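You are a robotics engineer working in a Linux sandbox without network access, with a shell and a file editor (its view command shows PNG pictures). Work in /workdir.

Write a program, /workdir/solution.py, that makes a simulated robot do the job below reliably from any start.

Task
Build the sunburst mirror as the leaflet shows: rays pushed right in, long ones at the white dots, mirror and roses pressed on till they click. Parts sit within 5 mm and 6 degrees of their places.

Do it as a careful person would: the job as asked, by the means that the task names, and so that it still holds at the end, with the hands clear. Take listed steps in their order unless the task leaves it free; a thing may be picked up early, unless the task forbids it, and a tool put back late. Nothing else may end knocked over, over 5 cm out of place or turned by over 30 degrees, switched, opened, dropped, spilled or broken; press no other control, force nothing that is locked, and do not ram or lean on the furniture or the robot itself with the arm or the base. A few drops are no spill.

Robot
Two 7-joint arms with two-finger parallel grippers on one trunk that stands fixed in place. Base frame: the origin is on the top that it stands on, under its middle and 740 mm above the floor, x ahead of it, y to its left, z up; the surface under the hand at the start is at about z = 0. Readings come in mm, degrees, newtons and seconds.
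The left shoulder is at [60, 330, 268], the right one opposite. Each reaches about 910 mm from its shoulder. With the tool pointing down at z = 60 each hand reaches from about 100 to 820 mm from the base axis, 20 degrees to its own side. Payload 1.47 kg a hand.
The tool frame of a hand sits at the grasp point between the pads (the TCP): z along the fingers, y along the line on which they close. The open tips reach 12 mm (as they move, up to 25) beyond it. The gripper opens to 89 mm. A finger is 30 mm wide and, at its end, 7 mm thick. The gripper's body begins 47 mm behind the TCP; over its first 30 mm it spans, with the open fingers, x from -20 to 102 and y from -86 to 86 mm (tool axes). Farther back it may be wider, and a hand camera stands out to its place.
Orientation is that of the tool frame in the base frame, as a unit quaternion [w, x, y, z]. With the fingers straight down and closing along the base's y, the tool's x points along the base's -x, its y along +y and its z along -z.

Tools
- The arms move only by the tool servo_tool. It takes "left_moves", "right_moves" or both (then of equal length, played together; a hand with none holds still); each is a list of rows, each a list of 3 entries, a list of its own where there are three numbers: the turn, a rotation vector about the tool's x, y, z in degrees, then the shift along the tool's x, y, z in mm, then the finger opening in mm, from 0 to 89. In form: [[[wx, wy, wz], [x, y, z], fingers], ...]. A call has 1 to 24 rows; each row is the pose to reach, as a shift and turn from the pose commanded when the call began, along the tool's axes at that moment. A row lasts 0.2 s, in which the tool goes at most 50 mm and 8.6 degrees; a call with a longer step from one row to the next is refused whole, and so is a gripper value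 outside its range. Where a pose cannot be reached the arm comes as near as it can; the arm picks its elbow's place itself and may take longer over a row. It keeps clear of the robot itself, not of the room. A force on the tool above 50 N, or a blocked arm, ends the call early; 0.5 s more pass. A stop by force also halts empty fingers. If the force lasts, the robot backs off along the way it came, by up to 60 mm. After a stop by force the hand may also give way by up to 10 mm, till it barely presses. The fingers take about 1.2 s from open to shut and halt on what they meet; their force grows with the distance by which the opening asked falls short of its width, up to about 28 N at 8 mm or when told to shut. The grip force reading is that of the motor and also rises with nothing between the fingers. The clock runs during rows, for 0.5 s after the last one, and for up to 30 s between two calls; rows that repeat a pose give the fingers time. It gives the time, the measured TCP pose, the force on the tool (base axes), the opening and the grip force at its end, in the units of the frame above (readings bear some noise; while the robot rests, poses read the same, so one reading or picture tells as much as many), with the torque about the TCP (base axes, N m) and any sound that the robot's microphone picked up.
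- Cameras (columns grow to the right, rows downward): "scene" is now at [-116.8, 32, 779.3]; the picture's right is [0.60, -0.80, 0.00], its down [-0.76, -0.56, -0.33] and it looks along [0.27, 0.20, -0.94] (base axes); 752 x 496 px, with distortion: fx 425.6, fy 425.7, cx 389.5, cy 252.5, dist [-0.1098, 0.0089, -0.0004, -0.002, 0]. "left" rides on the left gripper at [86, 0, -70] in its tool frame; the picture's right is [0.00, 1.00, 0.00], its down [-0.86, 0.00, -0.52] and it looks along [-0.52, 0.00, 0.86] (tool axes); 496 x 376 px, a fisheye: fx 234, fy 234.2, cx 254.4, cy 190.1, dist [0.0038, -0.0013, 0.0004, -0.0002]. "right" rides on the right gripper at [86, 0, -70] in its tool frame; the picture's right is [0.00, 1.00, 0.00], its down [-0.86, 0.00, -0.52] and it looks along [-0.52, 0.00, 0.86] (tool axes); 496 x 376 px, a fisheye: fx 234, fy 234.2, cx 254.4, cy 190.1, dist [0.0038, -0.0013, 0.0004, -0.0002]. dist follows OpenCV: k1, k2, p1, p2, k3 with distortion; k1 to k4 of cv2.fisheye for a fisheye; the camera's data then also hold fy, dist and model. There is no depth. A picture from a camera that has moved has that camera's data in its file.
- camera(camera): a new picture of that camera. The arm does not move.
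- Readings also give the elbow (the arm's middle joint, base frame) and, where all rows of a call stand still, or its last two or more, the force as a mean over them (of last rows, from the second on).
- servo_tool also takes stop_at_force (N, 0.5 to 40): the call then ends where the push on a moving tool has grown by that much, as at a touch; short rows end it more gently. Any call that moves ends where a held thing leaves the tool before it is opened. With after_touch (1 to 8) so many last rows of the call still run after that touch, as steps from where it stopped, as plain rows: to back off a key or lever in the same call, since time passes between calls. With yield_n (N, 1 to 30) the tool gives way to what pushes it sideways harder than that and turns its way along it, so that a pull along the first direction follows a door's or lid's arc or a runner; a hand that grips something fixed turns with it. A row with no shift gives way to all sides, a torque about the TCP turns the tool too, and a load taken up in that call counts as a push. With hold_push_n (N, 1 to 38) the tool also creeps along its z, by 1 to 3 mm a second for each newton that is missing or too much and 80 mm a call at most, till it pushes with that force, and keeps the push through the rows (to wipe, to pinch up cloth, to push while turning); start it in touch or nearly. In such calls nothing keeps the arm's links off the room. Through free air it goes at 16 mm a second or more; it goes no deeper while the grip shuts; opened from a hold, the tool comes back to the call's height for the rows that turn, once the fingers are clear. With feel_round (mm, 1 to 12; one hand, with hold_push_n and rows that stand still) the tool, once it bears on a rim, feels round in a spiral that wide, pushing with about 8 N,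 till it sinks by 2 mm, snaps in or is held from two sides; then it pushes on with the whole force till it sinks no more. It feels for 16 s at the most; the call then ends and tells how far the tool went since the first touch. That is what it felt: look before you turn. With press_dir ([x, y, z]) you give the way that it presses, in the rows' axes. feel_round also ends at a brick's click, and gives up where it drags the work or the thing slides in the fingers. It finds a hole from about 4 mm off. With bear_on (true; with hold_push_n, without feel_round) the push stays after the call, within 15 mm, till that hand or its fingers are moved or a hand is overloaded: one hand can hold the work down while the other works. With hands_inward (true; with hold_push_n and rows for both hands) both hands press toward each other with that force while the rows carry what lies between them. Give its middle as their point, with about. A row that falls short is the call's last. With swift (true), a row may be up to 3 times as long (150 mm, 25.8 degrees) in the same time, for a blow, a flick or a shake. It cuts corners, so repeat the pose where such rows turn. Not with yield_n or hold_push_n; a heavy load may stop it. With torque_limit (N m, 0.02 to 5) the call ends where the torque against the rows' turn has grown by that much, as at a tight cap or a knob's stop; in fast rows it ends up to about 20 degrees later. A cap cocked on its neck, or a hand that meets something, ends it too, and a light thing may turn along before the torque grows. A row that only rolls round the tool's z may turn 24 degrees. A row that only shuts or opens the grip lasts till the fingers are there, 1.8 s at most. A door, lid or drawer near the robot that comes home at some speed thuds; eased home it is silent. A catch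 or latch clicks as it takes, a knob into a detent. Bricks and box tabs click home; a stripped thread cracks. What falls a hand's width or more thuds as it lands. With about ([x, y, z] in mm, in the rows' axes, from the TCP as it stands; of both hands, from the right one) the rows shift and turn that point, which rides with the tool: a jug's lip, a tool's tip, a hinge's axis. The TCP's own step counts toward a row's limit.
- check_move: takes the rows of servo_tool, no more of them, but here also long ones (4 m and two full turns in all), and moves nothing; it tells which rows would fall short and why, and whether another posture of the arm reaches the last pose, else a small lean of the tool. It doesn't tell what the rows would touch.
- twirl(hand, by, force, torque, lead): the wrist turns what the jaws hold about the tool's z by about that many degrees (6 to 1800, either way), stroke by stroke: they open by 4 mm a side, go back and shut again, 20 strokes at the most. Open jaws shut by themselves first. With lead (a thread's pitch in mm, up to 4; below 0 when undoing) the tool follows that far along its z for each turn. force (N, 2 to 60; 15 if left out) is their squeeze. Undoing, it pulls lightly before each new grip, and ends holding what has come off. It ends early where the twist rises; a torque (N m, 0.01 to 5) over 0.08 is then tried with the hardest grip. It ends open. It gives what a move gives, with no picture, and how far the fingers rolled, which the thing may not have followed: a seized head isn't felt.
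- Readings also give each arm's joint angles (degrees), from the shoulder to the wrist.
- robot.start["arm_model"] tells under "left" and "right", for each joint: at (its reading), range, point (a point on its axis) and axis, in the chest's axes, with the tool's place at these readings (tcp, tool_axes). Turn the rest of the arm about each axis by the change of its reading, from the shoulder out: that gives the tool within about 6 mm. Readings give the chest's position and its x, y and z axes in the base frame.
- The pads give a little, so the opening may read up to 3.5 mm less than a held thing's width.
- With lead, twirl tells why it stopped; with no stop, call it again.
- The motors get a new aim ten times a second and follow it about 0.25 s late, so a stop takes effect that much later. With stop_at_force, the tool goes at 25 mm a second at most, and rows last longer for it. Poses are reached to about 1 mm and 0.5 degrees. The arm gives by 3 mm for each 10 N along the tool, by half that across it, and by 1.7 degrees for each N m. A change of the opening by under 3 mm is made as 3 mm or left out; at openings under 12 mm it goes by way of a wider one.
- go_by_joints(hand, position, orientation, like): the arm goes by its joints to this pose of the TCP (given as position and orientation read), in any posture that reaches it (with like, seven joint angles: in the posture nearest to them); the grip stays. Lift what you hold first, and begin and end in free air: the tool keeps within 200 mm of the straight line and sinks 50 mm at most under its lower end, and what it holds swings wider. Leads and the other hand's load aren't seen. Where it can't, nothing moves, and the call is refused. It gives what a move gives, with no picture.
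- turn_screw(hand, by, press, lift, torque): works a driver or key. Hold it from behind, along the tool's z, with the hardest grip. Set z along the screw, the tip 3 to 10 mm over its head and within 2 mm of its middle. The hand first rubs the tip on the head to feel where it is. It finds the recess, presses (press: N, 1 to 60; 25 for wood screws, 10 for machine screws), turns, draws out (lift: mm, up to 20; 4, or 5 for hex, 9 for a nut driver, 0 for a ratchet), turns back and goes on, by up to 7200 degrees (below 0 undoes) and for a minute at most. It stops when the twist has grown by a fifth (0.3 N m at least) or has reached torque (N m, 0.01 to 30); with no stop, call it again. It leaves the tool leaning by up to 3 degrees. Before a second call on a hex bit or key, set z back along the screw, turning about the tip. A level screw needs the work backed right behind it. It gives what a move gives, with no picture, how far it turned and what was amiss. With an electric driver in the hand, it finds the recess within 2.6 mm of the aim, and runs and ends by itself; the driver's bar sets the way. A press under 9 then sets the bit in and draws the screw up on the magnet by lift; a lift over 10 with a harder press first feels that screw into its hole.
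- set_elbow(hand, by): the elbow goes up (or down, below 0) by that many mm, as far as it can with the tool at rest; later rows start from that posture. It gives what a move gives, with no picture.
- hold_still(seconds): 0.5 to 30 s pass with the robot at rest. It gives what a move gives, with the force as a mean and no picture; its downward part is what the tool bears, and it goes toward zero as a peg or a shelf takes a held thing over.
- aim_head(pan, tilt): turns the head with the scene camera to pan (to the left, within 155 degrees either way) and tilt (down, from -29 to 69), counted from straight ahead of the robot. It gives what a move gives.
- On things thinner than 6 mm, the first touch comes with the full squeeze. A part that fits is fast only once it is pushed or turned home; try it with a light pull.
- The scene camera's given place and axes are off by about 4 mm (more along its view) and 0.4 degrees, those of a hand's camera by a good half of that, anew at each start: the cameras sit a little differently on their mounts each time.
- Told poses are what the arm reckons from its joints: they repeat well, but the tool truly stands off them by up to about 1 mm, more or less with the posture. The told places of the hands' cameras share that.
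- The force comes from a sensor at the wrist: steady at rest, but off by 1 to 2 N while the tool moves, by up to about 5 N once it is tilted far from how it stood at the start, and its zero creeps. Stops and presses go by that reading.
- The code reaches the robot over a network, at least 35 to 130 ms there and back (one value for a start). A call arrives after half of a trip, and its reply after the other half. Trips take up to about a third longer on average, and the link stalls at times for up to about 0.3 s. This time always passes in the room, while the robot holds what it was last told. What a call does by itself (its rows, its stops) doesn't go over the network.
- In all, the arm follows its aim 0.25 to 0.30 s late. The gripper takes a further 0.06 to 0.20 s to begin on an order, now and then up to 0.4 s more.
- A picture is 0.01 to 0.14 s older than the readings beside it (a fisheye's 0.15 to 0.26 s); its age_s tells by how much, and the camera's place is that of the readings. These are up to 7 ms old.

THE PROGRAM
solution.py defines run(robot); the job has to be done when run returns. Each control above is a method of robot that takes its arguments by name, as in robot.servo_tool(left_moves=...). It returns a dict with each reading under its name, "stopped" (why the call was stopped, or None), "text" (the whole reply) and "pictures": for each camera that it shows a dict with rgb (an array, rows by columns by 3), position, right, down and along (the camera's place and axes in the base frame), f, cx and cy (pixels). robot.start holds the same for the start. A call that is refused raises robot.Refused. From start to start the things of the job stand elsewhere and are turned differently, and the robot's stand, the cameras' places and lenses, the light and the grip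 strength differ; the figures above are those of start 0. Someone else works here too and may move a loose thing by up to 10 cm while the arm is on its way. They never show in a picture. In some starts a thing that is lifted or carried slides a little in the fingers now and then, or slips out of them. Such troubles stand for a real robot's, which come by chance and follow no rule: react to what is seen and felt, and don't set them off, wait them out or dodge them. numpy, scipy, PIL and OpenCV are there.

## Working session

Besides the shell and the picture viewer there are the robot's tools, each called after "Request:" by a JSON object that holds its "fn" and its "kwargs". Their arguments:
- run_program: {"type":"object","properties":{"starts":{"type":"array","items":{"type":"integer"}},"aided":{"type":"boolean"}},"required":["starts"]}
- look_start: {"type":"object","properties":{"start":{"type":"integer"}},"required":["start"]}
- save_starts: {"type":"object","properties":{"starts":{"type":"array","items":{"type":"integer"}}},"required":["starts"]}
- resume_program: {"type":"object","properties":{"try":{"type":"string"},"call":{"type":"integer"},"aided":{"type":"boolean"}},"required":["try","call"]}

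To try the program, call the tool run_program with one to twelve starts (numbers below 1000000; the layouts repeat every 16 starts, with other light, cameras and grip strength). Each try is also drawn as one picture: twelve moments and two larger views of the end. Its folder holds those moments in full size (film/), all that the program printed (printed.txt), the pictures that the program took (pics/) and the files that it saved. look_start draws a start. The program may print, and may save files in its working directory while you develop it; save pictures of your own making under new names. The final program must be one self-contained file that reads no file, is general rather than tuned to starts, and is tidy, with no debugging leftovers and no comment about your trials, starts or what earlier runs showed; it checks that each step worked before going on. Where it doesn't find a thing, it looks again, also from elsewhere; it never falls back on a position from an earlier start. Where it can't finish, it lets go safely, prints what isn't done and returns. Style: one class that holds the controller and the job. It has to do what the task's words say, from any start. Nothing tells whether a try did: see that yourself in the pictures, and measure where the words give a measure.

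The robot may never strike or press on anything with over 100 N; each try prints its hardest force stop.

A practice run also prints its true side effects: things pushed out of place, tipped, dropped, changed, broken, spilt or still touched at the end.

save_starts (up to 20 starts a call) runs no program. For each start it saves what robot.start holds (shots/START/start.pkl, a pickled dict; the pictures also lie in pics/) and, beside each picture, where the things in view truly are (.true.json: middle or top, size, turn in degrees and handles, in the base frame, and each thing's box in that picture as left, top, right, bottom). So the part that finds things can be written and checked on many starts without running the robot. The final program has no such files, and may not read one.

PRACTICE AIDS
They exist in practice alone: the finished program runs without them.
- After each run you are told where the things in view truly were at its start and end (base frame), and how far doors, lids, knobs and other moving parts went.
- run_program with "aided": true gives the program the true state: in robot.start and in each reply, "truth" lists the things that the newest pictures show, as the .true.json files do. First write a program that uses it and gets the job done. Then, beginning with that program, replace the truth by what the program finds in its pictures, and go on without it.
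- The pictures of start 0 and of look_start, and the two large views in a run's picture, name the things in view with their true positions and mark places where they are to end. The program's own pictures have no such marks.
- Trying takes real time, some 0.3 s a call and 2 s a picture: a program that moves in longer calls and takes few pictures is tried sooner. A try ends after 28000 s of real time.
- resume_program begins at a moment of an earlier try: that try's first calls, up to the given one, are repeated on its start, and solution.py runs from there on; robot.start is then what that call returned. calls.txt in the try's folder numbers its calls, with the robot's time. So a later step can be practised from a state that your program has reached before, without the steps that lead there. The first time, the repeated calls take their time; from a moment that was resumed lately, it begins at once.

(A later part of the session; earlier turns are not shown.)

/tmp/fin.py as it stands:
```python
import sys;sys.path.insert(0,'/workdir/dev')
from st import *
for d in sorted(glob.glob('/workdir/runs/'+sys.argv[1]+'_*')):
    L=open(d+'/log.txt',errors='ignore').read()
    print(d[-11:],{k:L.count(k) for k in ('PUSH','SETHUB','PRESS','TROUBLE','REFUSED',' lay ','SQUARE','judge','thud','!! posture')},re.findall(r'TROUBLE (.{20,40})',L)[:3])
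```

Request:
{"fn": "run_program", "kwargs": {"starts": [32,33,34,35,36,37,39,41,42,45,46,47]}}

```text
start 32: the program ran to its end; ended at 1285 s after 737 calls; force stops 0; side effects: none; picture: runs/030_start32/film.png
truly, at the start (base frame, mm): sunburst hub middle [214.0, 144.0, 16.0], turned 109.0 degrees; long rosebud ray middle [-37.0, 500.0, 18.0], turned 83.0 degrees; long rosebud ray middle [3.0, 495.0, 18.0], turned 83.0 degrees; long rosebud ray middle [42.0, 490.0, 18.0], turned 83.0 degrees; long rosebud ray middle [82.0, 485.0, 18.0], turned 83.0 degrees; long rosebud ray middle [122.0, 479.0, 18.0], turned 83.0 degrees; long rosebud ray middle [161.0, 474.0, 18.0], turned 83.0 degrees; short pearl ray middle [-26.0, -134.0, 18.0], turned -94.0 degrees; short pearl ray middle [14.0, -137.0, 18.0], turned -94.0 degrees; short pearl ray middle [54.0, -140.0, 18.0], turned -94.0 degrees; short pearl ray middle [94.0, -142.0, 18.0], turned -94.0 degrees; short pearl ray middle [134.0, -145.0, 18.0], turned -94.0 degrees; short pearl ray middle [173.0, -148.0, 18.0], turned -94.0 degrees; round gilt mirror middle [326.0, 4.0, 6.0], turned -79.0 degrees; pink paper rose middle [174.0, 307.0, 15.0], turned 54.0 degrees; pink paper rose middle [252.0, 427.0, 15.0], turned -115.0 degrees
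truly, at the end (base frame, mm): sunburst hub middle [344.0, 670.0, 16.0], turned -58.0 degrees; long rosebud ray middle [469.0, 674.0, 11.0], turned 2.0 degrees; long rosebud ray middle [403.0, 782.0, 11.0], turned 62.0 degrees; long rosebud ray middle [285.0, 560.0, 11.0], turned -119.0 degrees; long rosebud ray middle [410.0, 564.0, 11.0], turned -58.0 degrees; long rosebud ray middle [216.0, 667.0, 11.0], turned -179.0 degrees; long rosebud ray middle [276.0, 776.0, 11.0], turned 122.0 degrees; short pearl ray middle [430.0, 625.0, 10.0], turned -26.0 degrees; short pearl ray middle [347.0, 573.0, 10.0], turned -88.0 degrees; short pearl ray middle [261.0, 618.0, 10.0], turned -149.0 degrees; short pearl ray middle [258.0, 715.0, 11.0], turned 152.0 degrees; short pearl ray middle [339.0, 769.0, 10.0], turned 93.0 degrees; short pearl ray middle [426.0, 722.0, 11.0], turned 33.0 degrees; round gilt mirror middle [344.0, 670.0, 28.0], turned 102.0 degrees; pink paper rose middle [370.0, 628.0, 37.0], turned 115.0 degrees; pink paper rose middle [295.0, 668.0, 37.0], turned -82.0 degrees
The sunburst mirror is built.
calls 737 real 1931 cpu 111

start 33: the program ran to its end; ended at 1431 s after 799 calls; force stops 0; side effects: none; picture: runs/030_start33/film.png
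truly, at the start (base frame, mm): sunburst hub middle [228.0, -376.0, 16.0], turned 30.0 degrees; long rosebud ray middle [297.0, -581.0, 18.0], turned -80.0 degrees; long rosebud ray middle [258.0, -588.0, 18.0], turned -80.0 degrees; long rosebud ray middle [218.0, -595.0, 18.0], turned -80.0 degrees; long rosebud ray middle [179.0, -602.0, 18.0], turned -80.0 degrees; long rosebud ray middle [140.0, -609.0, 18.0], turned -80.0 degrees; long rosebud ray middle [100.0, -616.0, 18.0], turned -80.0 degrees; short pearl ray middle [304.0, 107.0, 18.0], turned 115.0 degrees; short pearl ray middle [268.0, 89.0, 18.0], turned 115.0 degrees; short pearl ray middle [232.0, 72.0, 18.0], turned 115.0 degrees; short pearl ray middle [196.0, 55.0, 18.0], turned 115.0 degrees; short pearl ray middle [160.0, 38.0, 18.0], turned 115.0 degrees; short pearl ray middle [124.0, 21.0, 18.0], turned 115.0 degrees; round gilt mirror middle [89.0, -169.0, 6.0], turned -143.0 degrees; pink paper rose middle [-16.0, -418.0, 15.0], turned -33.0 degrees; pink paper rose middle [19.0, -527.0, 15.0], turned -3.0 degrees
truly, at the end (base frame, mm): sunburst hub middle [-68.0, -801.0, 16.0], turned -60.0 degrees; long rosebud ray middle [-193.0, -802.0, 11.0], turned -180.0 degrees; long rosebud ray middle [58.0, -800.0, 11.0], turned 1.0 degrees; long rosebud ray middle [-6.0, -693.0, 11.0], turned 61.0 degrees; long rosebud ray middle [-131.0, -692.0, 11.0], turned 120.0 degrees; long rosebud ray middle [-127.0, -911.0, 11.0], turned -118.0 degrees; long rosebud ray middle [-3.0, -907.0, 11.0], turned -58.0 degrees; short pearl ray middle [16.0, -751.0, 11.0], turned 32.0 degrees; short pearl ray middle [-70.0, -703.0, 10.0], turned 92.0 degrees; short pearl ray middle [-152.0, -752.0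, 11.0], turned 149.0 degrees; short pearl ray middle [-151.0, -851.0, 10.0], turned -149.0 degrees; short pearl ray middle [-66.0, -898.0, 10.0], turned -88.0 degrees; short pearl ray middle [17.0, -848.0, 10.0], turned -28.0 degrees; round gilt mirror middle [-68.0, -801.0, 28.0], turned 39.0 degrees; pink paper rose middle [-43.0, -844.0, 37.0], turned -153.0 degrees; pink paper rose middle [-44.0, -759.0, 37.0], turned 117.0 degrees
Looking again: the fingers missed a part (mirror).
The sunburst mirror is built.
calls 799 real 2112 cpu 120

start 34: the program ran to its end; ended at 1783 s after 952 calls; force stops 0; side effects: none; picture: runs/030_start34/film.png
truly, at the start (base frame, mm): sunburst hub middle [6.0, -155.0, 16.0], turned 25.0 degrees; long rosebud ray middle [25.0, 150.0, 18.0], turned 84.0 degrees; long rosebud ray middle [64.0, 146.0, 18.0], turned 84.0 degrees; long rosebud ray middle [104.0, 142.0, 18.0], turned 84.0 degrees; long rosebud ray middle [144.0, 138.0, 18.0], turned 84.0 degrees; long rosebud ray middle [184.0, 134.0, 18.0], turned 84.0 degrees; long rosebud ray middle [224.0, 130.0, 18.0], turned 84.0 degrees; short pearl ray middle [15.0, -472.0, 18.0], turned -119.0 degrees; short pearl ray middle [50.0, -491.0, 18.0], turned -119.0 degrees; short pearl ray middle [86.0, -511.0, 18.0], turned -119.0 degrees; short pearl ray middle [121.0, -530.0, 18.0], turned -119.0 degrees; short pearl ray middle [156.0, -549.0, 18.0], turned -119.0 degrees; short pearl ray middle [191.0, -568.0, 18.0], turned -119.0 degrees; round gilt mirror middle [185.0, -262.0, 6.0], turned 41.0 degrees; pink paper rose middle [279.0, -169.0, 15.0], turned -82.0 degrees; pink paper rose middle [265.0, -33.0, 15.0], turned 70.0 degrees
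truly, at the end (base frame, mm): sunburst hub middle [367.0, 322.0, 16.0], turned 93.0 degrees; long rosebud ray middle [476.0, 263.0, 11.0], turned -29.0 degrees; long rosebud ray middle [372.0, 198.0, 11.0], turned -87.0 degrees; long rosebud ray middle [260.0, 256.0, 11.0], turned -149.0 degrees; long rosebud ray middle [359.0, 447.0, 11.0], turned 94.0 degrees; long rosebud ray middle [472.0, 390.0, 11.0], turned 33.0 degrees; long rosebud ray middle [255.0, 381.0, 11.0], turned 152.0 degrees; short pearl ray middle [464.0, 326.0, 10.0], turned 1.0 degrees; short pearl ray middle [418.0, 240.0, 11.0], turned -59.0 degrees; short pearl ray middle [323.0, 236.0, 10.0], turned -117.0 degrees; short pearl ray middle [270.0, 318.0, 11.0], turned -178.0 degrees; short pearl ray middle [313.0, 405.0, 10.0], turned 123.0 degrees; short pearl ray middle [411.0, 409.0, 10.0], turned 63.0 degrees; round gilt mirror middle [367.0, 322.0, 28.0], turned -18.0 degrees; pink paper rose middle [325.0, 296.0, 37.0], turned -109.0 degrees; pink paper rose middle [364.0, 371.0, 37.0], turned -75.0 degrees
The sunburst mirror is built.
calls 952 real 2517 cpu 154

start 35: the program ran to its end; ended at 1482 s after 823 calls; force stops 0; side effects: none; picture: runs/030_start35/film.png
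truly, at the start (base frame, mm): sunburst hub middle [245.0, -122.0, 16.0], turned -167.0 degrees; long rosebud ray middle [-19.0, 165.0, 18.0], turned 95.0 degrees; long rosebud ray middle [21.0, 169.0, 18.0], turned 95.0 degrees; long rosebud ray middle [61.0, 172.0, 18.0], turned 95.0 degrees; long rosebud ray middle [101.0, 175.0, 18.0], turned 95.0 degrees; long rosebud ray middle [141.0, 179.0, 18.0], turned 95.0 degrees; long rosebud ray middle [181.0, 182.0, 18.0], turned 95.0 degrees; short pearl ray middle [-51.0, -548.0, 18.0], turned -85.0 degrees; short pearl ray middle [-11.0, -545.0, 18.0], turned -85.0 degrees; short pearl ray middle [29.0, -541.0, 18.0], turned -85.0 degrees; short pearl ray middle [69.0, -538.0, 18.0], turned -85.0 degrees; short pearl ray middle [109.0, -534.0, 18.0], turned -85.0 degrees; short pearl ray middle [148.0, -531.0, 18.0], turned -85.0 degrees; round gilt mirror middle [231.0, -359.0, 6.0], turned 73.0 degrees; pink paper rose middle [237.0, 53.0, 15.0], turned -105.0 degrees; pink paper rose middle [282.0, 129.0, 15.0], turned -170.0 degrees
truly, at the end (base frame, mm): sunburst hub middle [371.0, -574.0, 16.0], turned 95.0 degrees; long rosebud ray middle [484.0, -627.0, 11.0], turned -25.0 degrees; long rosebud ray middle [472.0, -501.0, 11.0], turned 37.0 degrees; long rosebud ray middle [269.0, -646.0, 11.0], turned -145.0 degrees; long rosebud ray middle [361.0, -449.0, 11.0], turned 95.0 degrees; long rosebud ray middle [258.0, -522.0, 11.0], turned 155.0 degrees; long rosebud ray middle [380.0, -699.0, 11.0], turned -87.0 degrees; short pearl ray middle [412.0, -484.0, 10.0], turned 67.0 degrees; short pearl ray middle [314.0, -493.0, 10.0], turned 125.0 degrees; short pearl ray middle [275.0, -583.0, 11.0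], turned -175.0 degrees; short pearl ray middle [468.0, -565.0, 10.0], turned 6.0 degrees; short pearl ray middle [329.0, -662.0, 10.0], turned -117.0 degrees; short pearl ray middle [427.0, -654.0, 11.0], turned -55.0 degrees; round gilt mirror middle [371.0, -574.0, 28.0], turned -12.0 degrees; pink paper rose middle [416.0, -595.0, 37.0], turned -94.0 degrees; pink paper rose middle [367.0, -526.0, 37.0], turned 107.0 degrees
Looking again: the fingers missed a part (rose).
The sunburst mirror is built.
calls 823 real 2158 cpu 120

start 36: the program ran to its end; ended at 1427 s after 765 calls; force stops 0; side effects: none; picture: runs/030_start36/film.png
truly, at the start (base frame, mm): sunburst hub middle [221.0, 135.0, 16.0], turned -96.0 degrees; long rosebud ray middle [331.0, -55.0, 18.0], turned -82.0 degrees; long rosebud ray middle [291.0, -61.0, 18.0], turned -82.0 degrees; long rosebud ray middle [252.0, -67.0, 18.0], turned -82.0 degrees; long rosebud ray middle [212.0, -73.0, 18.0], turned -82.0 degrees; long rosebud ray middle [172.0, -79.0, 18.0], turned -82.0 degrees; long rosebud ray middle [133.0, -85.0, 18.0], turned -82.0 degrees; short pearl ray middle [315.0, 648.0, 18.0], turned 82.0 degrees; short pearl ray middle [276.0, 653.0, 18.0], turned 82.0 degrees; short pearl ray middle [236.0, 659.0, 18.0], turned 82.0 degrees; short pearl ray middle [196.0, 665.0, 18.0], turned 82.0 degrees; short pearl ray middle [157.0, 670.0, 18.0], turned 82.0 degrees; short pearl ray middle [117.0, 676.0, 18.0], turned 82.0 degrees; round gilt mirror middle [42.0, 455.0, 6.0], turned -167.0 degrees; pink paper rose middle [-18.0, 171.0, 15.0], turned -172.0 degrees; pink paper rose middle [36.0, 83.0, 15.0], turned 166.0 degrees
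truly, at the end (base frame, mm): sunburst hub middle [14.0, 785.0, 16.0], turned 112.0 degrees; long rosebud ray middle [-63.0, 685.0, 11.0], turned -126.0 degrees; long rosebud ray middle [93.0, 882.0, 11.0], turned 50.0 degrees; long rosebud ray middle [-31.0, 902.0, 11.0], turned 110.0 degrees; long rosebud ray middle [-110.0, 802.0, 11.0], turned 173.0 degrees; long rosebud ray middle [60.0, 668.0, 11.0], turned -68.0 degrees; long rosebud ray middle [139.0, 765.0, 11.0], turned -10.0 degrees; short pearl ray middle [-78.0, 748.0, 10.0], turned -156.0 degrees; short pearl ray middle [0.0, 689.0, 10.0], turned -97.0 degrees; short pearl ray middle [91.0, 724.0, 11.0], turned -39.0 degrees; short pearl ray middle [105.0, 821.0, 10.0], turned 20.0 degrees; short pearl ray middle [-62.0, 846.0, 10.0], turned 141.0 degrees; short pearl ray middle [29.0, 881.0, 10.0], turned 80.0 degrees; round gilt mirror middle [14.0, 785.0, 28.0], turned -175.0 degrees; pink paper rose middle [-17.0, 747.0, 37.0], turned 59.0 degrees; pink paper rose middle [62.0, 778.0, 37.0], turned -143.0 degrees
The sunburst mirror is built.
calls 765 real 2276 cpu 232

start 37: the program ran to its end; ended at 1454 s after 851 calls; force stops 0; side effects: none; picture: runs/030_start37/film.png
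truly, at the start (base frame, mm): sunburst hub middle [229.0, -132.0, 16.0], turned 159.0 degrees; long rosebud ray middle [9.0, 152.0, 18.0], turned 98.0 degrees; long rosebud ray middle [49.0, 158.0, 18.0], turned 98.0 degrees; long rosebud ray middle [89.0, 163.0, 18.0], turned 98.0 degrees; long rosebud ray middle [128.0, 169.0, 18.0], turned 98.0 degrees; long rosebud ray middle [168.0, 174.0, 18.0], turned 98.0 degrees; long rosebud ray middle [207.0, 180.0, 18.0], turned 98.0 degrees; short pearl ray middle [-38.0, -476.0, 18.0], turned -80.0 degrees; short pearl ray middle [2.0, -469.0, 18.0], turned -80.0 degrees; short pearl ray middle [41.0, -462.0, 18.0], turned -80.0 degrees; short pearl ray middle [80.0, -456.0, 18.0], turned -80.0 degrees; short pearl ray middle [120.0, -449.0, 18.0], turned -80.0 degrees; short pearl ray middle [159.0, -442.0, 18.0], turned -80.0 degrees; round gilt mirror middle [281.0, -265.0, 6.0], turned -6.0 degrees; pink paper rose middle [243.0, 39.0, 15.0], turned 114.0 degrees; pink paper rose middle [357.0, 130.0, 15.0], turned 125.0 degrees
truly, at the end (base frame, mm): sunburst hub middle [219.0, -696.0, 16.0], turned 11.0 degrees; long rosebud ray middle [301.0, -789.0, 11.0], turned -48.0 degrees; long rosebud ray middle [177.0, -813.0, 11.0], turned -110.0 degrees; long rosebud ray middle [95.0, -717.0, 11.0], turned -171.0 degrees; long rosebud ray middle [136.0, -601.0, 11.0], turned 131.0 degrees; long rosebud ray middle [342.0, -670.0, 11.0], turned 13.0 degrees; long rosebud ray middle [260.0, -575.0, 11.0], turned 71.0 degrees; short pearl ray middle [200.0, -600.0, 11.0], turned 102.0 degrees; short pearl ray middle [126.0, -663.0, 10.0], turned 160.0 degrees; short pearl ray middle [237.0, -791.0, 10.0], turned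 -79.0 degrees; short pearl ray middle [292.0, -632.0, 10.0], turned 42.0 degrees; short pearl ray middle [311.0, -727.0, 10.0], turned -19.0 degrees; short pearl ray middle [143.0, -759.0, 11.0], turned -141.0 degrees; round gilt mirror middle [219.0, -696.0, 28.0], turned -145.0 degrees; pink paper rose middle [187.0, -659.0, 37.0], turned 65.0 degrees; pink paper rose middle [267.0, -687.0, 37.0], turned 137.0 degrees
The sunburst mirror is built.
calls 851 real 2147 cpu 120

start 39: the program ran to its end; ended at 1449 s after 797 calls; force stops 0; side effects: none; picture: runs/030_start39/film.png
truly, at the start (base frame, mm): sunburst hub middle [230.0, -306.0, 16.0], turned -172.0 degrees; long rosebud ray middle [331.0, -520.0, 18.0], turned -75.0 degrees; long rosebud ray middle [292.0, -531.0, 18.0], turned -75.0 degrees; long rosebud ray middle [253.0, -541.0, 18.0], turned -75.0 degrees; long rosebud ray middle [215.0, -551.0, 18.0], turned -75.0 degrees; long rosebud ray middle [176.0, -562.0, 18.0], turned -75.0 degrees; long rosebud ray middle [137.0, -572.0, 18.0], turned -75.0 degrees; short pearl ray middle [386.0, 42.0, 18.0], turned 105.0 degrees; short pearl ray middle [348.0, 32.0, 18.0], turned 105.0 degrees; short pearl ray middle [309.0, 21.0, 18.0], turned 105.0 degrees; short pearl ray middle [270.0, 11.0, 18.0], turned 105.0 degrees; short pearl ray middle [232.0, 1.0, 18.0], turned 105.0 degrees; short pearl ray middle [155.0, -18.0, 9.0], turned -167.0 degrees; round gilt mirror middle [14.0, -141.0, 6.0], turned -27.0 degrees; pink paper rose middle [-19.0, -416.0, 15.0], turned 60.0 degrees; pink paper rose middle [55.0, -576.0, 15.0], turned 128.0 degrees
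truly, at the end (base frame, mm): sunburst hub middle [-21.0, -762.0, 16.0], turned 60.0 degrees; long rosebud ray middle [40.0, -652.0, 11.0], turned 61.0 degrees; long rosebud ray middle [105.0, -760.0, 11.0], turned 1.0 degrees; long rosebud ray middle [-85.0, -652.0, 11.0], turned 120.0 degrees; long rosebud ray middle [-147.0, -760.0, 11.0], turned 178.0 degrees; long rosebud ray middle [-85.0, -869.0, 11.0], turned -121.0 degrees; long rosebud ray middle [44.0, -868.0, 11.0], turned -58.0 degrees; short pearl ray middle [-107.0, -713.0, 11.0], turned 150.0 degrees; short pearl ray middle [62.0, -712.0, 10.0], turned 31.0 degrees; short pearl ray middle [-22.0, -665.0, 10.0], turned 90.0 degrees; short pearl ray middle [-105.0, -811.0, 10.0], turned -150.0 degrees; short pearl ray middle [64.0, -809.0, 10.0], turned -28.0 degrees; short pearl ray middle [-21.0, -859.0, 11.0], turned -90.0 degrees; round gilt mirror middle [-21.0, -762.0, 28.0], turned 4.0 degrees; pink paper rose middle [4.0, -804.0, 37.0], turned -60.0 degrees; pink paper rose middle [3.0, -719.0, 37.0], turned 13.0 degrees
The sunburst mirror is built.
calls 797 real 2098 cpu 107

start 41: the program ran to its end; ended at 1646 s after 922 calls; force stops 0; side effects: none; picture: runs/030_start41/film.png
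truly, at the start (base frame, mm): sunburst hub middle [188.0, -155.0, 16.0], turned 21.0 degrees; long rosebud ray middle [-29.0, 163.0, 18.0], turned 99.0 degrees; long rosebud ray middle [10.0, 169.0, 18.0], turned 99.0 degrees; long rosebud ray middle [50.0, 175.0, 18.0], turned 99.0 degrees; long rosebud ray middle [89.0, 181.0, 18.0], turned 99.0 degrees; long rosebud ray middle [129.0, 188.0, 18.0], turned 99.0 degrees; long rosebud ray middle [168.0, 194.0, 18.0], turned 99.0 degrees; short pearl ray middle [64.0, -475.0, 18.0], turned -87.0 degrees; short pearl ray middle [104.0, -473.0, 18.0], turned -87.0 degrees; short pearl ray middle [144.0, -472.0, 18.0], turned -87.0 degrees; short pearl ray middle [184.0, -470.0, 18.0], turned -87.0 degrees; short pearl ray middle [224.0, -468.0, 18.0], turned -87.0 degrees; short pearl ray middle [264.0, -466.0, 18.0], turned -87.0 degrees; round gilt mirror middle [285.0, -344.0, 6.0], turned 142.0 degrees; pink paper rose middle [344.0, -36.0, 15.0], turned -65.0 degrees; pink paper rose middle [238.0, 145.0, 15.0], turned 179.0 degrees
truly, at the end (base frame, mm): sunburst hub middle [396.0, 257.0, 16.0], turned 101.0 degrees; long rosebud ray middle [514.0, 214.0, 11.0], turned -21.0 degrees; long rosebud ray middle [298.0, 177.0, 11.0], turned -142.0 degrees; long rosebud ray middle [416.0, 133.0, 11.0], turned -82.0 degrees; long rosebud ray middle [278.0, 300.0, 11.0], turned 159.0 degrees; long rosebud ray middle [492.0, 338.0, 11.0], turned 39.0 degrees; long rosebud ray middle [374.0, 381.0, 11.0], turned 99.0 degrees; short pearl ray middle [491.0, 275.0, 10.0], turned 11.0 degrees; short pearl ray middle [459.0, 182.0, 11.0], turned -51.0 degrees; short pearl ray middle [362.0, 165.0, 10.0], turned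 -110.0 degrees; short pearl ray middle [300.0, 240.0, 11.0], turned -170.0 degrees; short pearl ray middle [332.0, 333.0, 10.0], turned 129.0 degrees; short pearl ray middle [429.0, 349.0, 10.0], turned 70.0 degrees; round gilt mirror middle [396.0, 257.0, 28.0], turned 122.0 degrees; pink paper rose middle [442.0, 241.0, 37.0], turned 65.0 degrees; pink paper rose middle [387.0, 305.0, 37.0], turned 100.0 degrees
The sunburst mirror is built.
calls 922 real 2401 cpu 140

start 42: the program ran to its end; ended at 1422 s after 804 calls; force stops 0; side effects: none; picture: runs/030_start42/film.png
truly, at the start (base frame, mm): sunburst hub middle [74.0, -149.0, 16.0], turned -158.0 degrees; long rosebud ray middle [75.0, 103.0, 18.0], turned 96.0 degrees; long rosebud ray middle [114.0, 107.0, 18.0], turned 96.0 degrees; long rosebud ray middle [154.0, 112.0, 18.0], turned 96.0 degrees; long rosebud ray middle [194.0, 116.0, 18.0], turned 96.0 degrees; long rosebud ray middle [234.0, 121.0, 18.0], turned 96.0 degrees; long rosebud ray middle [273.0, 125.0, 18.0], turned 96.0 degrees; short pearl ray middle [9.0, -553.0, 18.0], turned -108.0 degrees; short pearl ray middle [47.0, -565.0, 18.0], turned -108.0 degrees; short pearl ray middle [86.0, -577.0, 18.0], turned -108.0 degrees; short pearl ray middle [124.0, -589.0, 18.0], turned -108.0 degrees; short pearl ray middle [162.0, -602.0, 18.0], turned -108.0 degrees; short pearl ray middle [200.0, -614.0, 18.0], turned -108.0 degrees; round gilt mirror middle [355.0, -389.0, 6.0], turned 78.0 degrees; pink paper rose middle [221.0, -137.0, 15.0], turned 120.0 degrees; pink paper rose middle [282.0, -16.0, 15.0], turned -81.0 degrees
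truly, at the end (base frame, mm): sunburst hub middle [390.0, -541.0, 16.0], turned 98.0 degrees; long rosebud ray middle [506.0, -589.0, 11.0], turned -23.0 degrees; long rosebud ray middle [406.0, -666.0, 11.0], turned -82.0 degrees; long rosebud ray middle [290.0, -616.0, 11.0], turned -143.0 degrees; long rosebud ray middle [374.0, -416.0, 11.0], turned 97.0 degrees; long rosebud ray middle [489.0, -464.0, 11.0], turned 38.0 degrees; long rosebud ray middle [274.0, -492.0, 11.0], turned 157.0 degrees; short pearl ray middle [486.0, -527.0, 10.0], turned 8.0 degrees; short pearl ray middle [450.0, -618.0, 11.0], turned -52.0 degrees; short pearl ray middle [353.0, -631.0, 10.0], turned -112.0 degrees; short pearl ray middle [293.0, -554.0, 11.0], turned -172.0 degrees; short pearl ray middle [330.0, -464.0, 10.0], turned 128.0 degrees; short pearl ray middle [427.0, -450.0, 10.0], turned 68.0 degrees; round gilt mirror middle [390.0, -541.0, 28.0], turned 116.0 degrees; pink paper rose middle [351.0, -571.0, 37.0], turned -52.0 degrees; pink paper rose middle [383.0, -492.0, 37.0], turned 138.0 degrees
The sunburst mirror is built.
calls 804 real 2070 cpu 110

start 45: the program ran to its end; ended at 1512 s after 801 calls; force stops 0; side effects: none; picture: runs/030_start45/film.png
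truly, at the start (base frame, mm): sunburst hub middle [295.0, 155.0, 16.0], turned 66.0 degrees; long rosebud ray middle [341.0, -93.0, 18.0], turned -88.0 degrees; long rosebud ray middle [301.0, -95.0, 18.0], turned -88.0 degrees; long rosebud ray middle [261.0, -96.0, 18.0], turned -88.0 degrees; long rosebud ray middle [221.0, -98.0, 18.0], turned -88.0 degrees; long rosebud ray middle [181.0, -99.0, 18.0], turned -88.0 degrees; long rosebud ray middle [141.0, -100.0, 18.0], turned -88.0 degrees; short pearl ray middle [326.0, 669.0, 18.0], turned 115.0 degrees; short pearl ray middle [289.0, 652.0, 18.0], turned 115.0 degrees; short pearl ray middle [253.0, 636.0, 18.0], turned 115.0 degrees; short pearl ray middle [217.0, 619.0, 18.0], turned 115.0 degrees; short pearl ray middle [180.0, 602.0, 18.0], turned 115.0 degrees; short pearl ray middle [144.0, 586.0, 18.0], turned 115.0 degrees; round gilt mirror middle [79.0, 470.0, 6.0], turned -155.0 degrees; pink paper rose middle [78.0, 166.0, 15.0], turned -12.0 degrees; pink paper rose middle [6.0, 205.0, 15.0], turned 88.0 degrees
truly, at the end (base frame, mm): sunburst hub middle [43.0, 736.0, 16.0], turned -127.0 degrees; long rosebud ray middle [-30.0, 633.0, 11.0], turned -125.0 degrees; long rosebud ray middle [120.0, 835.0, 11.0], turned 51.0 degrees; long rosebud ray middle [-7.0, 850.0, 11.0], turned 114.0 degrees; long rosebud ray middle [-81.0, 748.0, 11.0], turned 175.0 degrees; long rosebud ray middle [93.0, 620.0, 11.0], turned -67.0 degrees; long rosebud ray middle [168.0, 721.0, 11.0], turned -7.0 degrees; short pearl ray middle [55.0, 832.0, 11.0], turned 82.0 degrees; short pearl ray middle [-35.0, 793.0, 10.0], turned 145.0 degrees; short pearl ray middle [33.0, 636.0, 10.0], turned -95.0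 degrees; short pearl ray middle [121.0, 678.0, 11.0], turned -37.0 degrees; short pearl ray middle [-46.0, 696.0, 10.0], turned -155.0 degrees; short pearl ray middle [135.0, 774.0, 10.0], turned 22.0 degrees; round gilt mirror middle [43.0, 736.0, 28.0], turned 139.0 degrees; pink paper rose middle [14.0, 697.0, 37.0], turned -80.0 degrees; pink paper rose middle [92.0, 730.0, 37.0], turned -9.0 degrees
Looking again: the fingers missed a part (hub).
The sunburst mirror is built.
calls 801 real 2405 cpu 271

start 46: the program ran to its end; ended at 1207 s after 672 calls; force stops 0; side effects: none; picture: runs/030_start46/film.png
truly, at the start (base frame, mm): sunburst hub middle [275.0, 287.0, 16.0], turned 20.0 degrees; long rosebud ray middle [365.0, -26.0, 18.0], turned -101.0 degrees; long rosebud ray middle [326.0, -18.0, 18.0], turned -101.0 degrees; long rosebud ray middle [287.0, -11.0, 18.0], turned -101.0 degrees; long rosebud ray middle [248.0, -3.0, 18.0], turned -101.0 degrees; long rosebud ray middle [208.0, 5.0, 18.0], turned -101.0 degrees; long rosebud ray middle [169.0, 13.0, 18.0], turned -101.0 degrees; short pearl ray middle [345.0, 536.0, 18.0], turned 101.0 degrees; short pearl ray middle [306.0, 529.0, 18.0], turned 101.0 degrees; short pearl ray middle [267.0, 521.0, 18.0], turned 101.0 degrees; short pearl ray middle [228.0, 513.0, 18.0], turned 101.0 degrees; short pearl ray middle [188.0, 506.0, 18.0], turned 101.0 degrees; short pearl ray middle [149.0, 498.0, 18.0], turned 101.0 degrees; round gilt mirror middle [67.0, 429.0, 6.0], turned -28.0 degrees; pink paper rose middle [13.0, 198.0, 15.0], turned 53.0 degrees; pink paper rose middle [6.0, 110.0, 15.0], turned 104.0 degrees
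truly, at the end (base frame, mm): sunburst hub middle [117.0, 730.0, 16.0], turned 137.0 degrees; long rosebud ray middle [90.0, 607.0, 11.0], turned -102.0 degrees; long rosebud ray middle [236.0, 768.0, 11.0], turned 18.0 degrees; long rosebud ray middle [143.0, 853.0, 11.0], turned 78.0 degrees; long rosebud ray middle [25.0, 814.0, 11.0], turned 137.0 degrees; long rosebud ray middle [-3.0, 692.0, 11.0], turned -162.0 degrees; long rosebud ray middle [210.0, 645.0, 11.0], turned -42.0 degrees; short pearl ray middle [20.0, 750.0, 10.0], turned 169.0 degrees; short pearl ray middle [87.0, 823.0, 10.0], turned 109.0 degrees; short pearl ray middle [49.0, 657.0, 10.0], turned -133.0 degrees; short pearl ray middle [147.0, 637.0, 10.0], turned -71.0 degrees; short pearl ray middle [182.0, 802.0, 10.0], turned 49.0 degrees; short pearl ray middle [211.0, 708.0, 11.0], turned -13.0 degrees; round gilt mirror middle [117.0, 730.0, 28.0], turned -40.0 degrees; pink paper rose middle [106.0, 682.0, 37.0], turned -171.0 degrees; pink paper rose middle [81.0, 763.0, 37.0], turned -88.0 degrees
The sunburst mirror is built.
calls 672 real 1861 cpu 98

start 47: the program ran to its end; ended at 1709 s after 986 calls; force stops 0; side effects: none; picture: runs/030_start47/film.png
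truly, at the start (base frame, mm): sunburst hub middle [76.0, -140.0, 16.0], turned 93.0 degrees; long rosebud ray middle [89.0, 69.0, 18.0], turned 96.0 degrees; long rosebud ray middle [129.0, 73.0, 18.0], turned 96.0 degrees; long rosebud ray middle [169.0, 78.0, 18.0], turned 96.0 degrees; long rosebud ray middle [208.0, 82.0, 18.0], turned 96.0 degrees; long rosebud ray middle [248.0, 87.0, 18.0], turned 96.0 degrees; long rosebud ray middle [288.0, 91.0, 18.0], turned 96.0 degrees; short pearl ray middle [-14.0, -605.0, 18.0], turned -91.0 degrees; short pearl ray middle [26.0, -606.0, 18.0], turned -91.0 degrees; short pearl ray middle [66.0, -606.0, 18.0], turned -91.0 degrees; short pearl ray middle [106.0, -607.0, 18.0], turned -91.0 degrees; short pearl ray middle [146.0, -608.0, 18.0], turned -91.0 degrees; short pearl ray middle [186.0, -609.0, 18.0], turned -91.0 degrees; round gilt mirror middle [256.0, -513.0, 6.0], turned 67.0 degrees; pink paper rose middle [212.0, -225.0, 15.0], turned 46.0 degrees; pink paper rose middle [337.0, -95.0, 15.0], turned -71.0 degrees
truly, at the end (base frame, mm): sunburst hub middle [299.0, -779.0, 16.0], turned -70.0 degrees; long rosebud ray middle [421.0, -801.0, 11.0], turned -10.0 degrees; long rosebud ray middle [341.0, -897.0, 11.0], turned -70.0 degrees; long rosebud ray middle [219.0, -875.0, 11.0], turned -129.0 degrees; long rosebud ray middle [256.0, -661.0, 11.0], turned 110.0 degrees; long rosebud ray middle [379.0, -682.0, 11.0], turned 51.0 degrees; long rosebud ray middle [176.0, -757.0, 11.0], turned 169.0 degrees; short pearl ray middle [283.0, -876.0, 10.0], turned -99.0 degrees; short pearl ray middle [374.0, -842.0, 10.0], turned -39.0 degrees; short pearl ray middle [391.0, -747.0, 11.0], turned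 19.0 degrees; short pearl ray middle [208.0, -813.0, 10.0], turned -159.0 degrees; short pearl ray middle [224.0, -715.0, 11.0], turned 138.0 degrees; short pearl ray middle [316.0, -682.0, 10.0], turned 81.0 degrees; round gilt mirror middle [299.0, -779.0, 28.0], turned 59.0 degrees; pink paper rose middle [316.0, -825.0, 37.0], turned 131.0 degrees; pink paper rose middle [251.0, -771.0, 37.0], turned -82.0 degrees
Looking again: a part (hub) slipped out of the fingers.
The sunburst mirror is built.
calls 986 real 2510 cpu 138
```

```bash
cd /workdir; ls runs/030_start32 | grep -v state | head -20; ls runs/030_start32/film; grep -l "truly" runs/030_start32/*.txt; dev/py /tmp/fin.py 030
```

```text
calls.txt
film
film.png
log.txt
pics
printed.txt
replies.pkl
solution.py
world29.pkl
00_0s.png
01_32s.png
02_85s.png
03_135s.png
04_210s.png
05_297s.png
06_458s.png
07_637s.png
08_786s.png
09_920s.png
10_1136s.png
11_1285s.png
030_start32 {'PUSH': 4, 'SETHUB': 1, 'PRESS': 0, 'TROUBLE': 0, 'REFUSED': 0, ' lay ': 5, 'SQUARE': 0, 'judge': 17, 'thud': 0, '!! posture': 5} []
030_start33 {'PUSH': 7, 'SETHUB': 1, 'PRESS': 0, 'TROUBLE': 1, 'REFUSED': 1, ' lay ': 3, 'SQUARE': 1, 'judge': 24, 'thud': 0, '!! posture': 15} ['the fingers missed a part (mirror)']
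030_start34 {'PUSH': 8, 'SETHUB': 1, 'PRESS': 0, 'TROUBLE': 0, 'REFUSED': 2, ' lay ': 9, 'SQUARE': 0, 'judge': 15, 'thud': 0, '!! posture': 6} []
030_start35 {'PUSH': 7, 'SETHUB': 1, 'PRESS': 0, 'TROUBLE': 1, 'REFUSED': 1, ' lay ': 2, 'SQUARE': 1, 'judge': 17, 'thud': 0, '!! posture': 2} ['the fingers missed a part (rose)']
030_start36 {'PUSH': 4, 'SETHUB': 1, 'PRESS': 0, 'TROUBLE': 0, 'REFUSED': 1, ' lay ': 5, 'SQUARE': 0, 'judge': 16, 'thud': 0, '!! posture': 10} []
030_start37 {'PUSH': 9, 'SETHUB': 1, 'PRESS': 0, 'TROUBLE': 0, 'REFUSED': 3, ' lay ': 4, 'SQUARE': 1, 'judge': 32, 'thud': 0, '!! posture': 2} []
030_start39 {'PUSH': 7, 'SETHUB': 1, 'PRESS': 0, 'TROUBLE': 0, 'REFUSED': 2, ' lay ': 4, 'SQUARE': 1, 'judge': 20, 'thud': 0, '!! posture': 13} []
030_start41 {'PUSH': 4, 'SETHUB': 1, 'PRESS': 0, 'TROUBLE': 0, 'REFUSED': 6, ' lay ': 9, 'SQUARE': 1, 'judge': 24, 'thud': 0, '!! posture': 3} []
030_start42 {'PUSH': 8, 'SETHUB': 3, 'PRESS': 0, 'TROUBLE': 0, 'REFUSED': 0, ' lay ': 4, 'SQUARE': 1, 'judge': 17, 'thud': 0, '!! posture': 3} []
030_start45 {'PUSH': 5, 'SETHUB': 2, 'PRESS': 0, 'TROUBLE': 1, 'REFUSED': 6, ' lay ': 4, 'SQUARE': 0, 'judge': 22, 'thud': 0, '!! posture': 4} ['the fingers missed a part (hub)']
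030_start46 {'PUSH': 3, 'SETHUB': 1, 'PRESS': 0, 'TROUBLE': 0, 'REFUSED': 1, ' lay ': 5, 'SQUARE': 0, 'judge': 11, 'thud': 0, '!! posture': 10} []
030_start47 {'PUSH': 10, 'SETHUB': 4, 'PRESS': 0, 'TROUBLE': 1, 'REFUSED': 0, ' lay ': 5, 'SQUARE': 3, 'judge': 30, 'thud': 0, '!! posture': 10} ['a part (hub) slipped out of the fingers']
```

View /workdir/runs/030_start45/film.png

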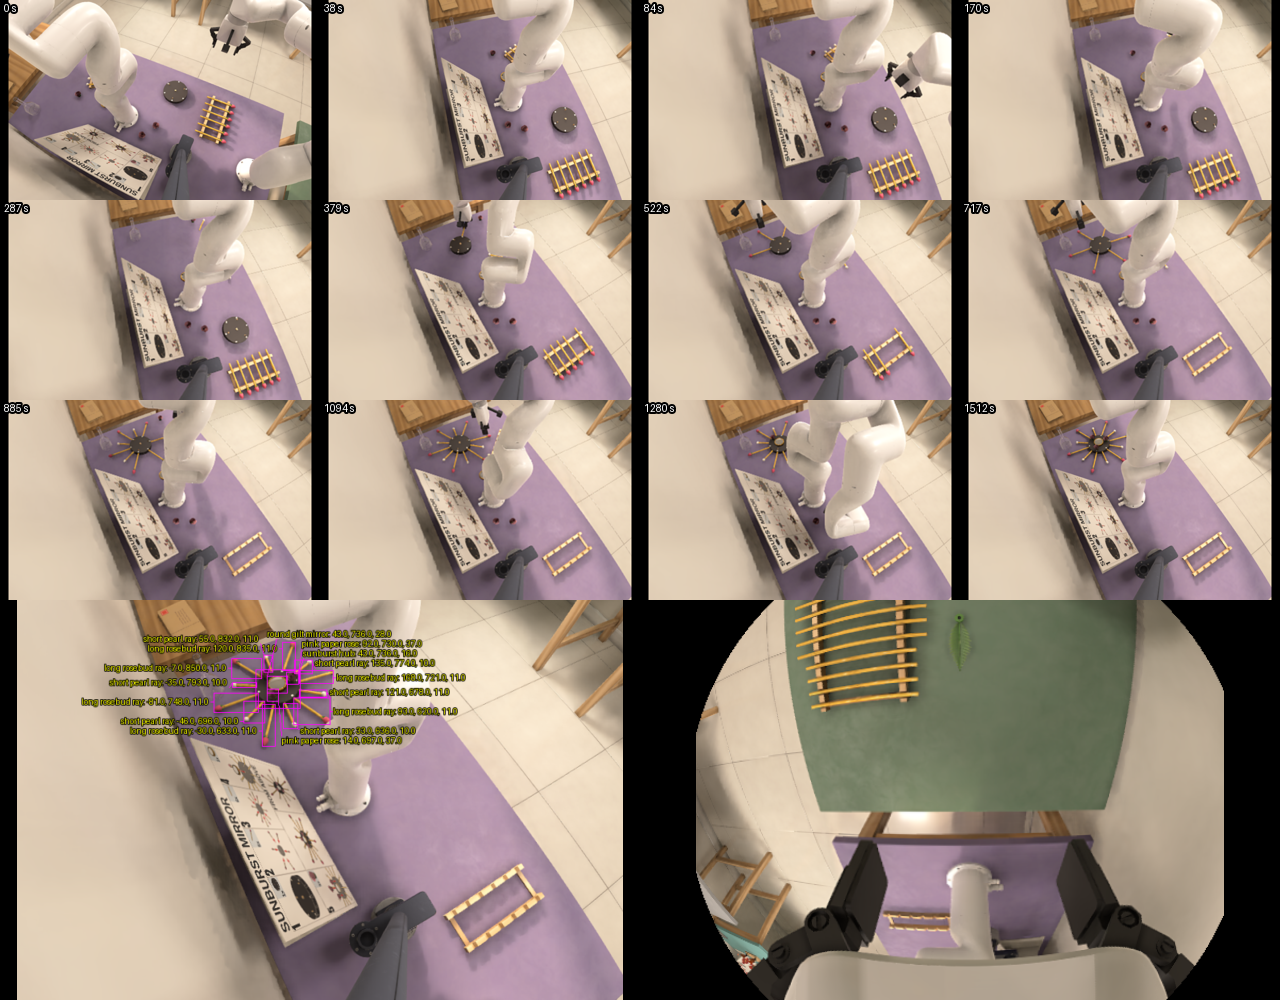

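```bash
cd /workdir && cat > /tmp/end030.txt <<'EOF'
32: 344 670 -58|469 674 2,403 782 62,285 560 -119,410 564 -58,216 667 -179,276 776 122|430 625 -26,347 573 -88,261 618 -149,258 715 152,339 769 93,426 722 33|344 670|370 628,295 668
33: -68 -801 -60|-193 -802 -180,58 -800 1,-6 -693 61,-131 -692 120,-127 -911 -118,-3 -907 -58|16 -751 32,-70 -703 92,-152 -752 149,-151 -851 -149,-66 -898 -88,17 -848 -28|-68 -801|-43 -844,-44 -759
34: 367 322 93|476 263 -29,372 198 -87,260 256 -149,359 447 94,472 390 33,255 381 152|464 326 1,418 240 -59,323 236 -117,270 318 -178,313 405 123,411 409 63|367 322|325 296,364 371
35: 371 -574 95|484 -627 -25,472 -501 37,269 -646 -145,361 -449 95,258 -522 155,380 -699 -87|412 -484 67,314 -493 125,275 -583 -175,468 -565 6,329 -662 -117,427 -654 -55|371 -574|416 -595,367 -526
36: 14 785 112|-63 685 -126,93 882 50,-31 902 110,-110 802 173,60 668 -68,139 765 -10|-78 748 -156,0 689 -97,91 724 -39,105 821 20,-62 846 141,29 881 80|14 785|-17 747,62 778
37: 219 -696 11|301 -789 -48,177 -813 -110,95 -717 -171,136 -601 131,342 -670 13,260 -575 71|200 -600 102,126 -663 160,237 -791 -79,292 -632 42,311 -727 -19,143 -759 -141|219 -696|187 -659,267 -687
39: -21 -762 60|40 -652 61,105 -760 1,-85 -652 120,-147 -760 178,-85 -869 -121,44 -868 -58|-107 -713 150,62 -712 31,-22 -665 90,-105 -811 -150,64 -809 -28,-21 -859 -90|-21 -762|4 -804,3 -719
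41: 396 257 101|514 214 -21,298 177 -142,416 133 -82,278 300 159,492 338 39,374 381 99|491 275 11,459 182 -51,362 165 -110,300 240 -170,332 333 129,429 349 70|396 257|442 241,387 305
42: 390 -541 98|506 -589 -23,406 -666 -82,290 -616 -143,374 -416 97,489 -464 38,274 -492 157|486 -527 8,450 -618 -52,353 -631 -112,293 -554 -172,330 -464 128,427 -450 68|390 -541|351 -571,383 -492
45: 43 736 -127|-30 633 -125,120 835 51,-7 850 114,-81 748 175,93 620 -67,168 721 -7|55 832 82,-35 793 145,33 636 -95,121 678 -37,-46 696 -155,135 774 22|43 736|14 697,92 730
46: 117 730 137|90 607 -102,236 768 18,143 853 78,25 814 137,-3 692 -162,210 645 -42|20 750 169,87 823 109,49 657 -133,147 637 -71,182 802 49,211 708 -13|117 730|106 682,81 763
47: 299 -779 -70|421 -801 -10,341 -897 -70,219 -875 -129,256 -661 110,379 -682 51,176 -757 169|283 -876 -99,374 -842 -39,391 -747 19,208 -813 -159,224 -715 138,316 -682 81|299 -779|316 -825,251 -771
EOF
cat > /tmp/ends.py <<'EOF'
import sys,numpy as np
wrap=lambda a,p=360:(a+p/2)%p-p/2
hd=lambda a:np.array([np.cos(np.radians(a)),np.sin(np.radians(a))])
for l in open(sys.argv[1]):
    s,r=l.split(':');G=[np.array([x.split() for x in g.split(',')],float) for g in r.split('|')];h=G[0][0];o=[];rad=[]
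    for g,R,off in ((G[1],124.5,0),(G[2],97,30)):
        for t in g:
            y=np.degrees(np.arctan2(*(t[:2]-h[:2])[::-1]));y0=y-wrap(y-h[2]-off,60);d=t[:2]-h[:2]-R*hd(y0)
            o.append((np.hypot(np.hypot(*d),2),np.hypot(wrap(t[2]-y0),1 if off==0 else 2.7)));rad.append(d@hd(y0))
    o=np.array(o);ro=[]
    for t in G[4]:
        y=np.degrees(np.arctan2(*(t[:2]-h[:2])[::-1]));ro.append(np.hypot(*(t-h[:2]-48*hd(y-wrap(y-h[2],120)))))
    print(s,'ray mm',np.sort(o[:,0])[-3:].round(1),'out',np.max(rad).round(1),'deg',o[:,1].max().round(1),'mirror',np.hypot(*(G[3][0]-h[:2])),'roses',np.round(ro,1))
EOF
dev/py /tmp/ends.py /tmp/end030.txt; for d in runs/030_*; do echo $d $(grep -c "snap" $d/log.txt) $(grep inspect $d/log.txt | tail -1 | cut -c20-); done
```

```text
32 ray mm [2.9 3.3 4.3] out 3.5 deg 3.4 mirror 0.0 roses [1.4 1.1]
33 ray mm [3 3.9 4.4] out 1.5 deg 3.4 mirror 0.0 roses [1.7 0.4]
34 ray mm [3.4 3.7 3.7] out 2.1 deg 3.4 mirror 0.0 roses [1.7 1.2]
35 ray mm [2.9 2.9 2.9] out 2.0 deg 3.4 mirror 0.0 roses [1.7 0.3]
36 ray mm [3 3.3 3.8] out 2.2 deg 3.4 mirror 0.0 roses [1.5 0.6]
37 ray mm [3.5 3.8 3.9] out 3.3 deg 3.4 mirror 0.0 roses [0.9 0.9]
39 ray mm [3.2 3.4 3.9] out 2.8 deg 3.4 mirror 0.0 roses [1.1 1.4]
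41 ray mm [3.5 4.6 4.8] out 2.3 deg 3.4 mirror 0.0 roses [0.7 0.9]
42 ray mm [2.9 3.1 3.2] out 1.5 deg 2.7 mirror 0.0 roses [1.3 1.5]
45 ray mm [3.8 4.5 4.6] out 3.5 deg 3.4 mirror 0.0 roses [0.7 1.4]
46 ray mm [3.3 3.4 3.7] out 2.8 deg 3.4 mirror 0.0 roses [1.2 0.9]
47 ray mm [2.6 2.6 2.7] out 1.6 deg 3.4 mirror 0.0 roses [1.1 0.8]
runs/030_start32 4 ct l0:0.5 l60:2.4 l120:1.5 l180:2.2/-2 l240:0.9 l300:1.1 s30:-0.3 s90:2.8 s150:0.6 s210:0.9 s270:0.3 s330:-0.0 m0:0.0 r60:0.0 r180:0.0 r300:0.0
runs/030_start33 4 ct l0:1.2 l60:0.9 l120:1.8 l180:0.9 l240:-0.1/2 l300:1.5/2 s30:1.4 s90:1.7/2 s150:0.2 s210:0.2 s270:-0.3 s330:0.9 m0:0.0 r60:0.0 r180:0.0 r300:0.0
runs/030_start34 4 ct l0:0.2 l60:1.2/2 l120:1.9 l180:2.7 l240:0.2 l300:1.5/-2 s30:-0.1 s90:1.1 s150:0.4 s210:0.4 s270:0.3 s330:-0.2 m0:0.0 r60:0.0 r180:0.0 r300:0.0
runs/030_start35 4 ct l0:-0.1/2 l60:1.7 l120:-0.6 l180:0.5 l240:-0.5/-2 l300:1.0 s30:2.1 s90:2.9 s150:0.5 s210:0.9 s270:0.3 s330:0.1 m0:0.0 r60:0.0 r180:0.0 r300:0.0
runs/030_start36 4 ct l0:-0.5/-2 l60:0.9 l120:-0.8/2 l180:1.0/3 l240:2.4 l300:2.5/-2 s30:0.2 s90:-0.1 s150:2.3/2 s210:0.4 s270:2.1 s330:1.5 m0:0.0 r60:0.0 r180:0.0 r300:0.0
runs/030_start37 4 ct l0:1.3/3 l60:3.1 l120:1.4 l180:-0.2/-3 l240:0.5 l300:0.6/2 s30:0.3 s90:0.4 s150:1.8 s210:2.0 s270:0.3 s330:0.8 m0:0.0 r0:0.0 r120:0.0 r240:0.0
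runs/030_start39 4 ct l0:0.9 l60:0.8 l120:1.6 l180:1.3/-2 l240:-0.2/-2 l300:0.4/2 s30:0.4 s90:0.3 s150:0.7 s210:0.2 s270:0.8 s330:0.4 m0:0.0 r60:0.0 r180:0.0 r300:0.0
runs/030_start41 4 ct l0:1.1 l60:2.3 l120:0.5 l180:2.7/-2 l240:1.6/-2 l300:2.1 s30:1.4 s90:1.5 s150:0.1 s210:1.7 s270:1.7 s330:0.9 m0:0.0 r60:0.0 r180:0.0 r300:0.0
runs/030_start42 4 ct l0:-0.5 l60:0.5 l120:1.6 l180:1.6 l240:1.2 l300:1.1 s30:1.1 s90:2.0 s150:2.0 s210:1.1 s270:1.6 s330:0.3 m0:0.0 r60:0.0 r180:0.0 r300:0.0
runs/030_start45 4 ct l0:0.9/-3 l60:0.7/2 l120:-0.3/2 l180:1.8/2 l240:0.9 l300:2.0 s30:0.1 s90:-0.1 s150:0.7 s210:3.0 s270:0.5 s330:2.8 m0:0.0 r60:0.0 r180:0.0 r300:0.0
runs/030_start46 4 ct l0:0.1 l60:1.7/2 l120:0.6 l180:2.1 l240:1.2 l300:1.7 s30:1.3 s90:1.9 s150:2.7/2 s210:2.7 s270:1.1 s330:0.9 m0:0.0 r0:0.0 r120:0.0 r240:0.0
runs/030_start47 4 ct l0:1.6 l60:2.2 l120:-0.1 l180:1.0 l240:1.0 l300:1.1 s30:1.7 s90:2.6/-2 s150:1.0 s210:1.4/2 s270:1.8 s330:0.3 m0:0.0 r0:0.0 r120:0.0 r240:0.0
```

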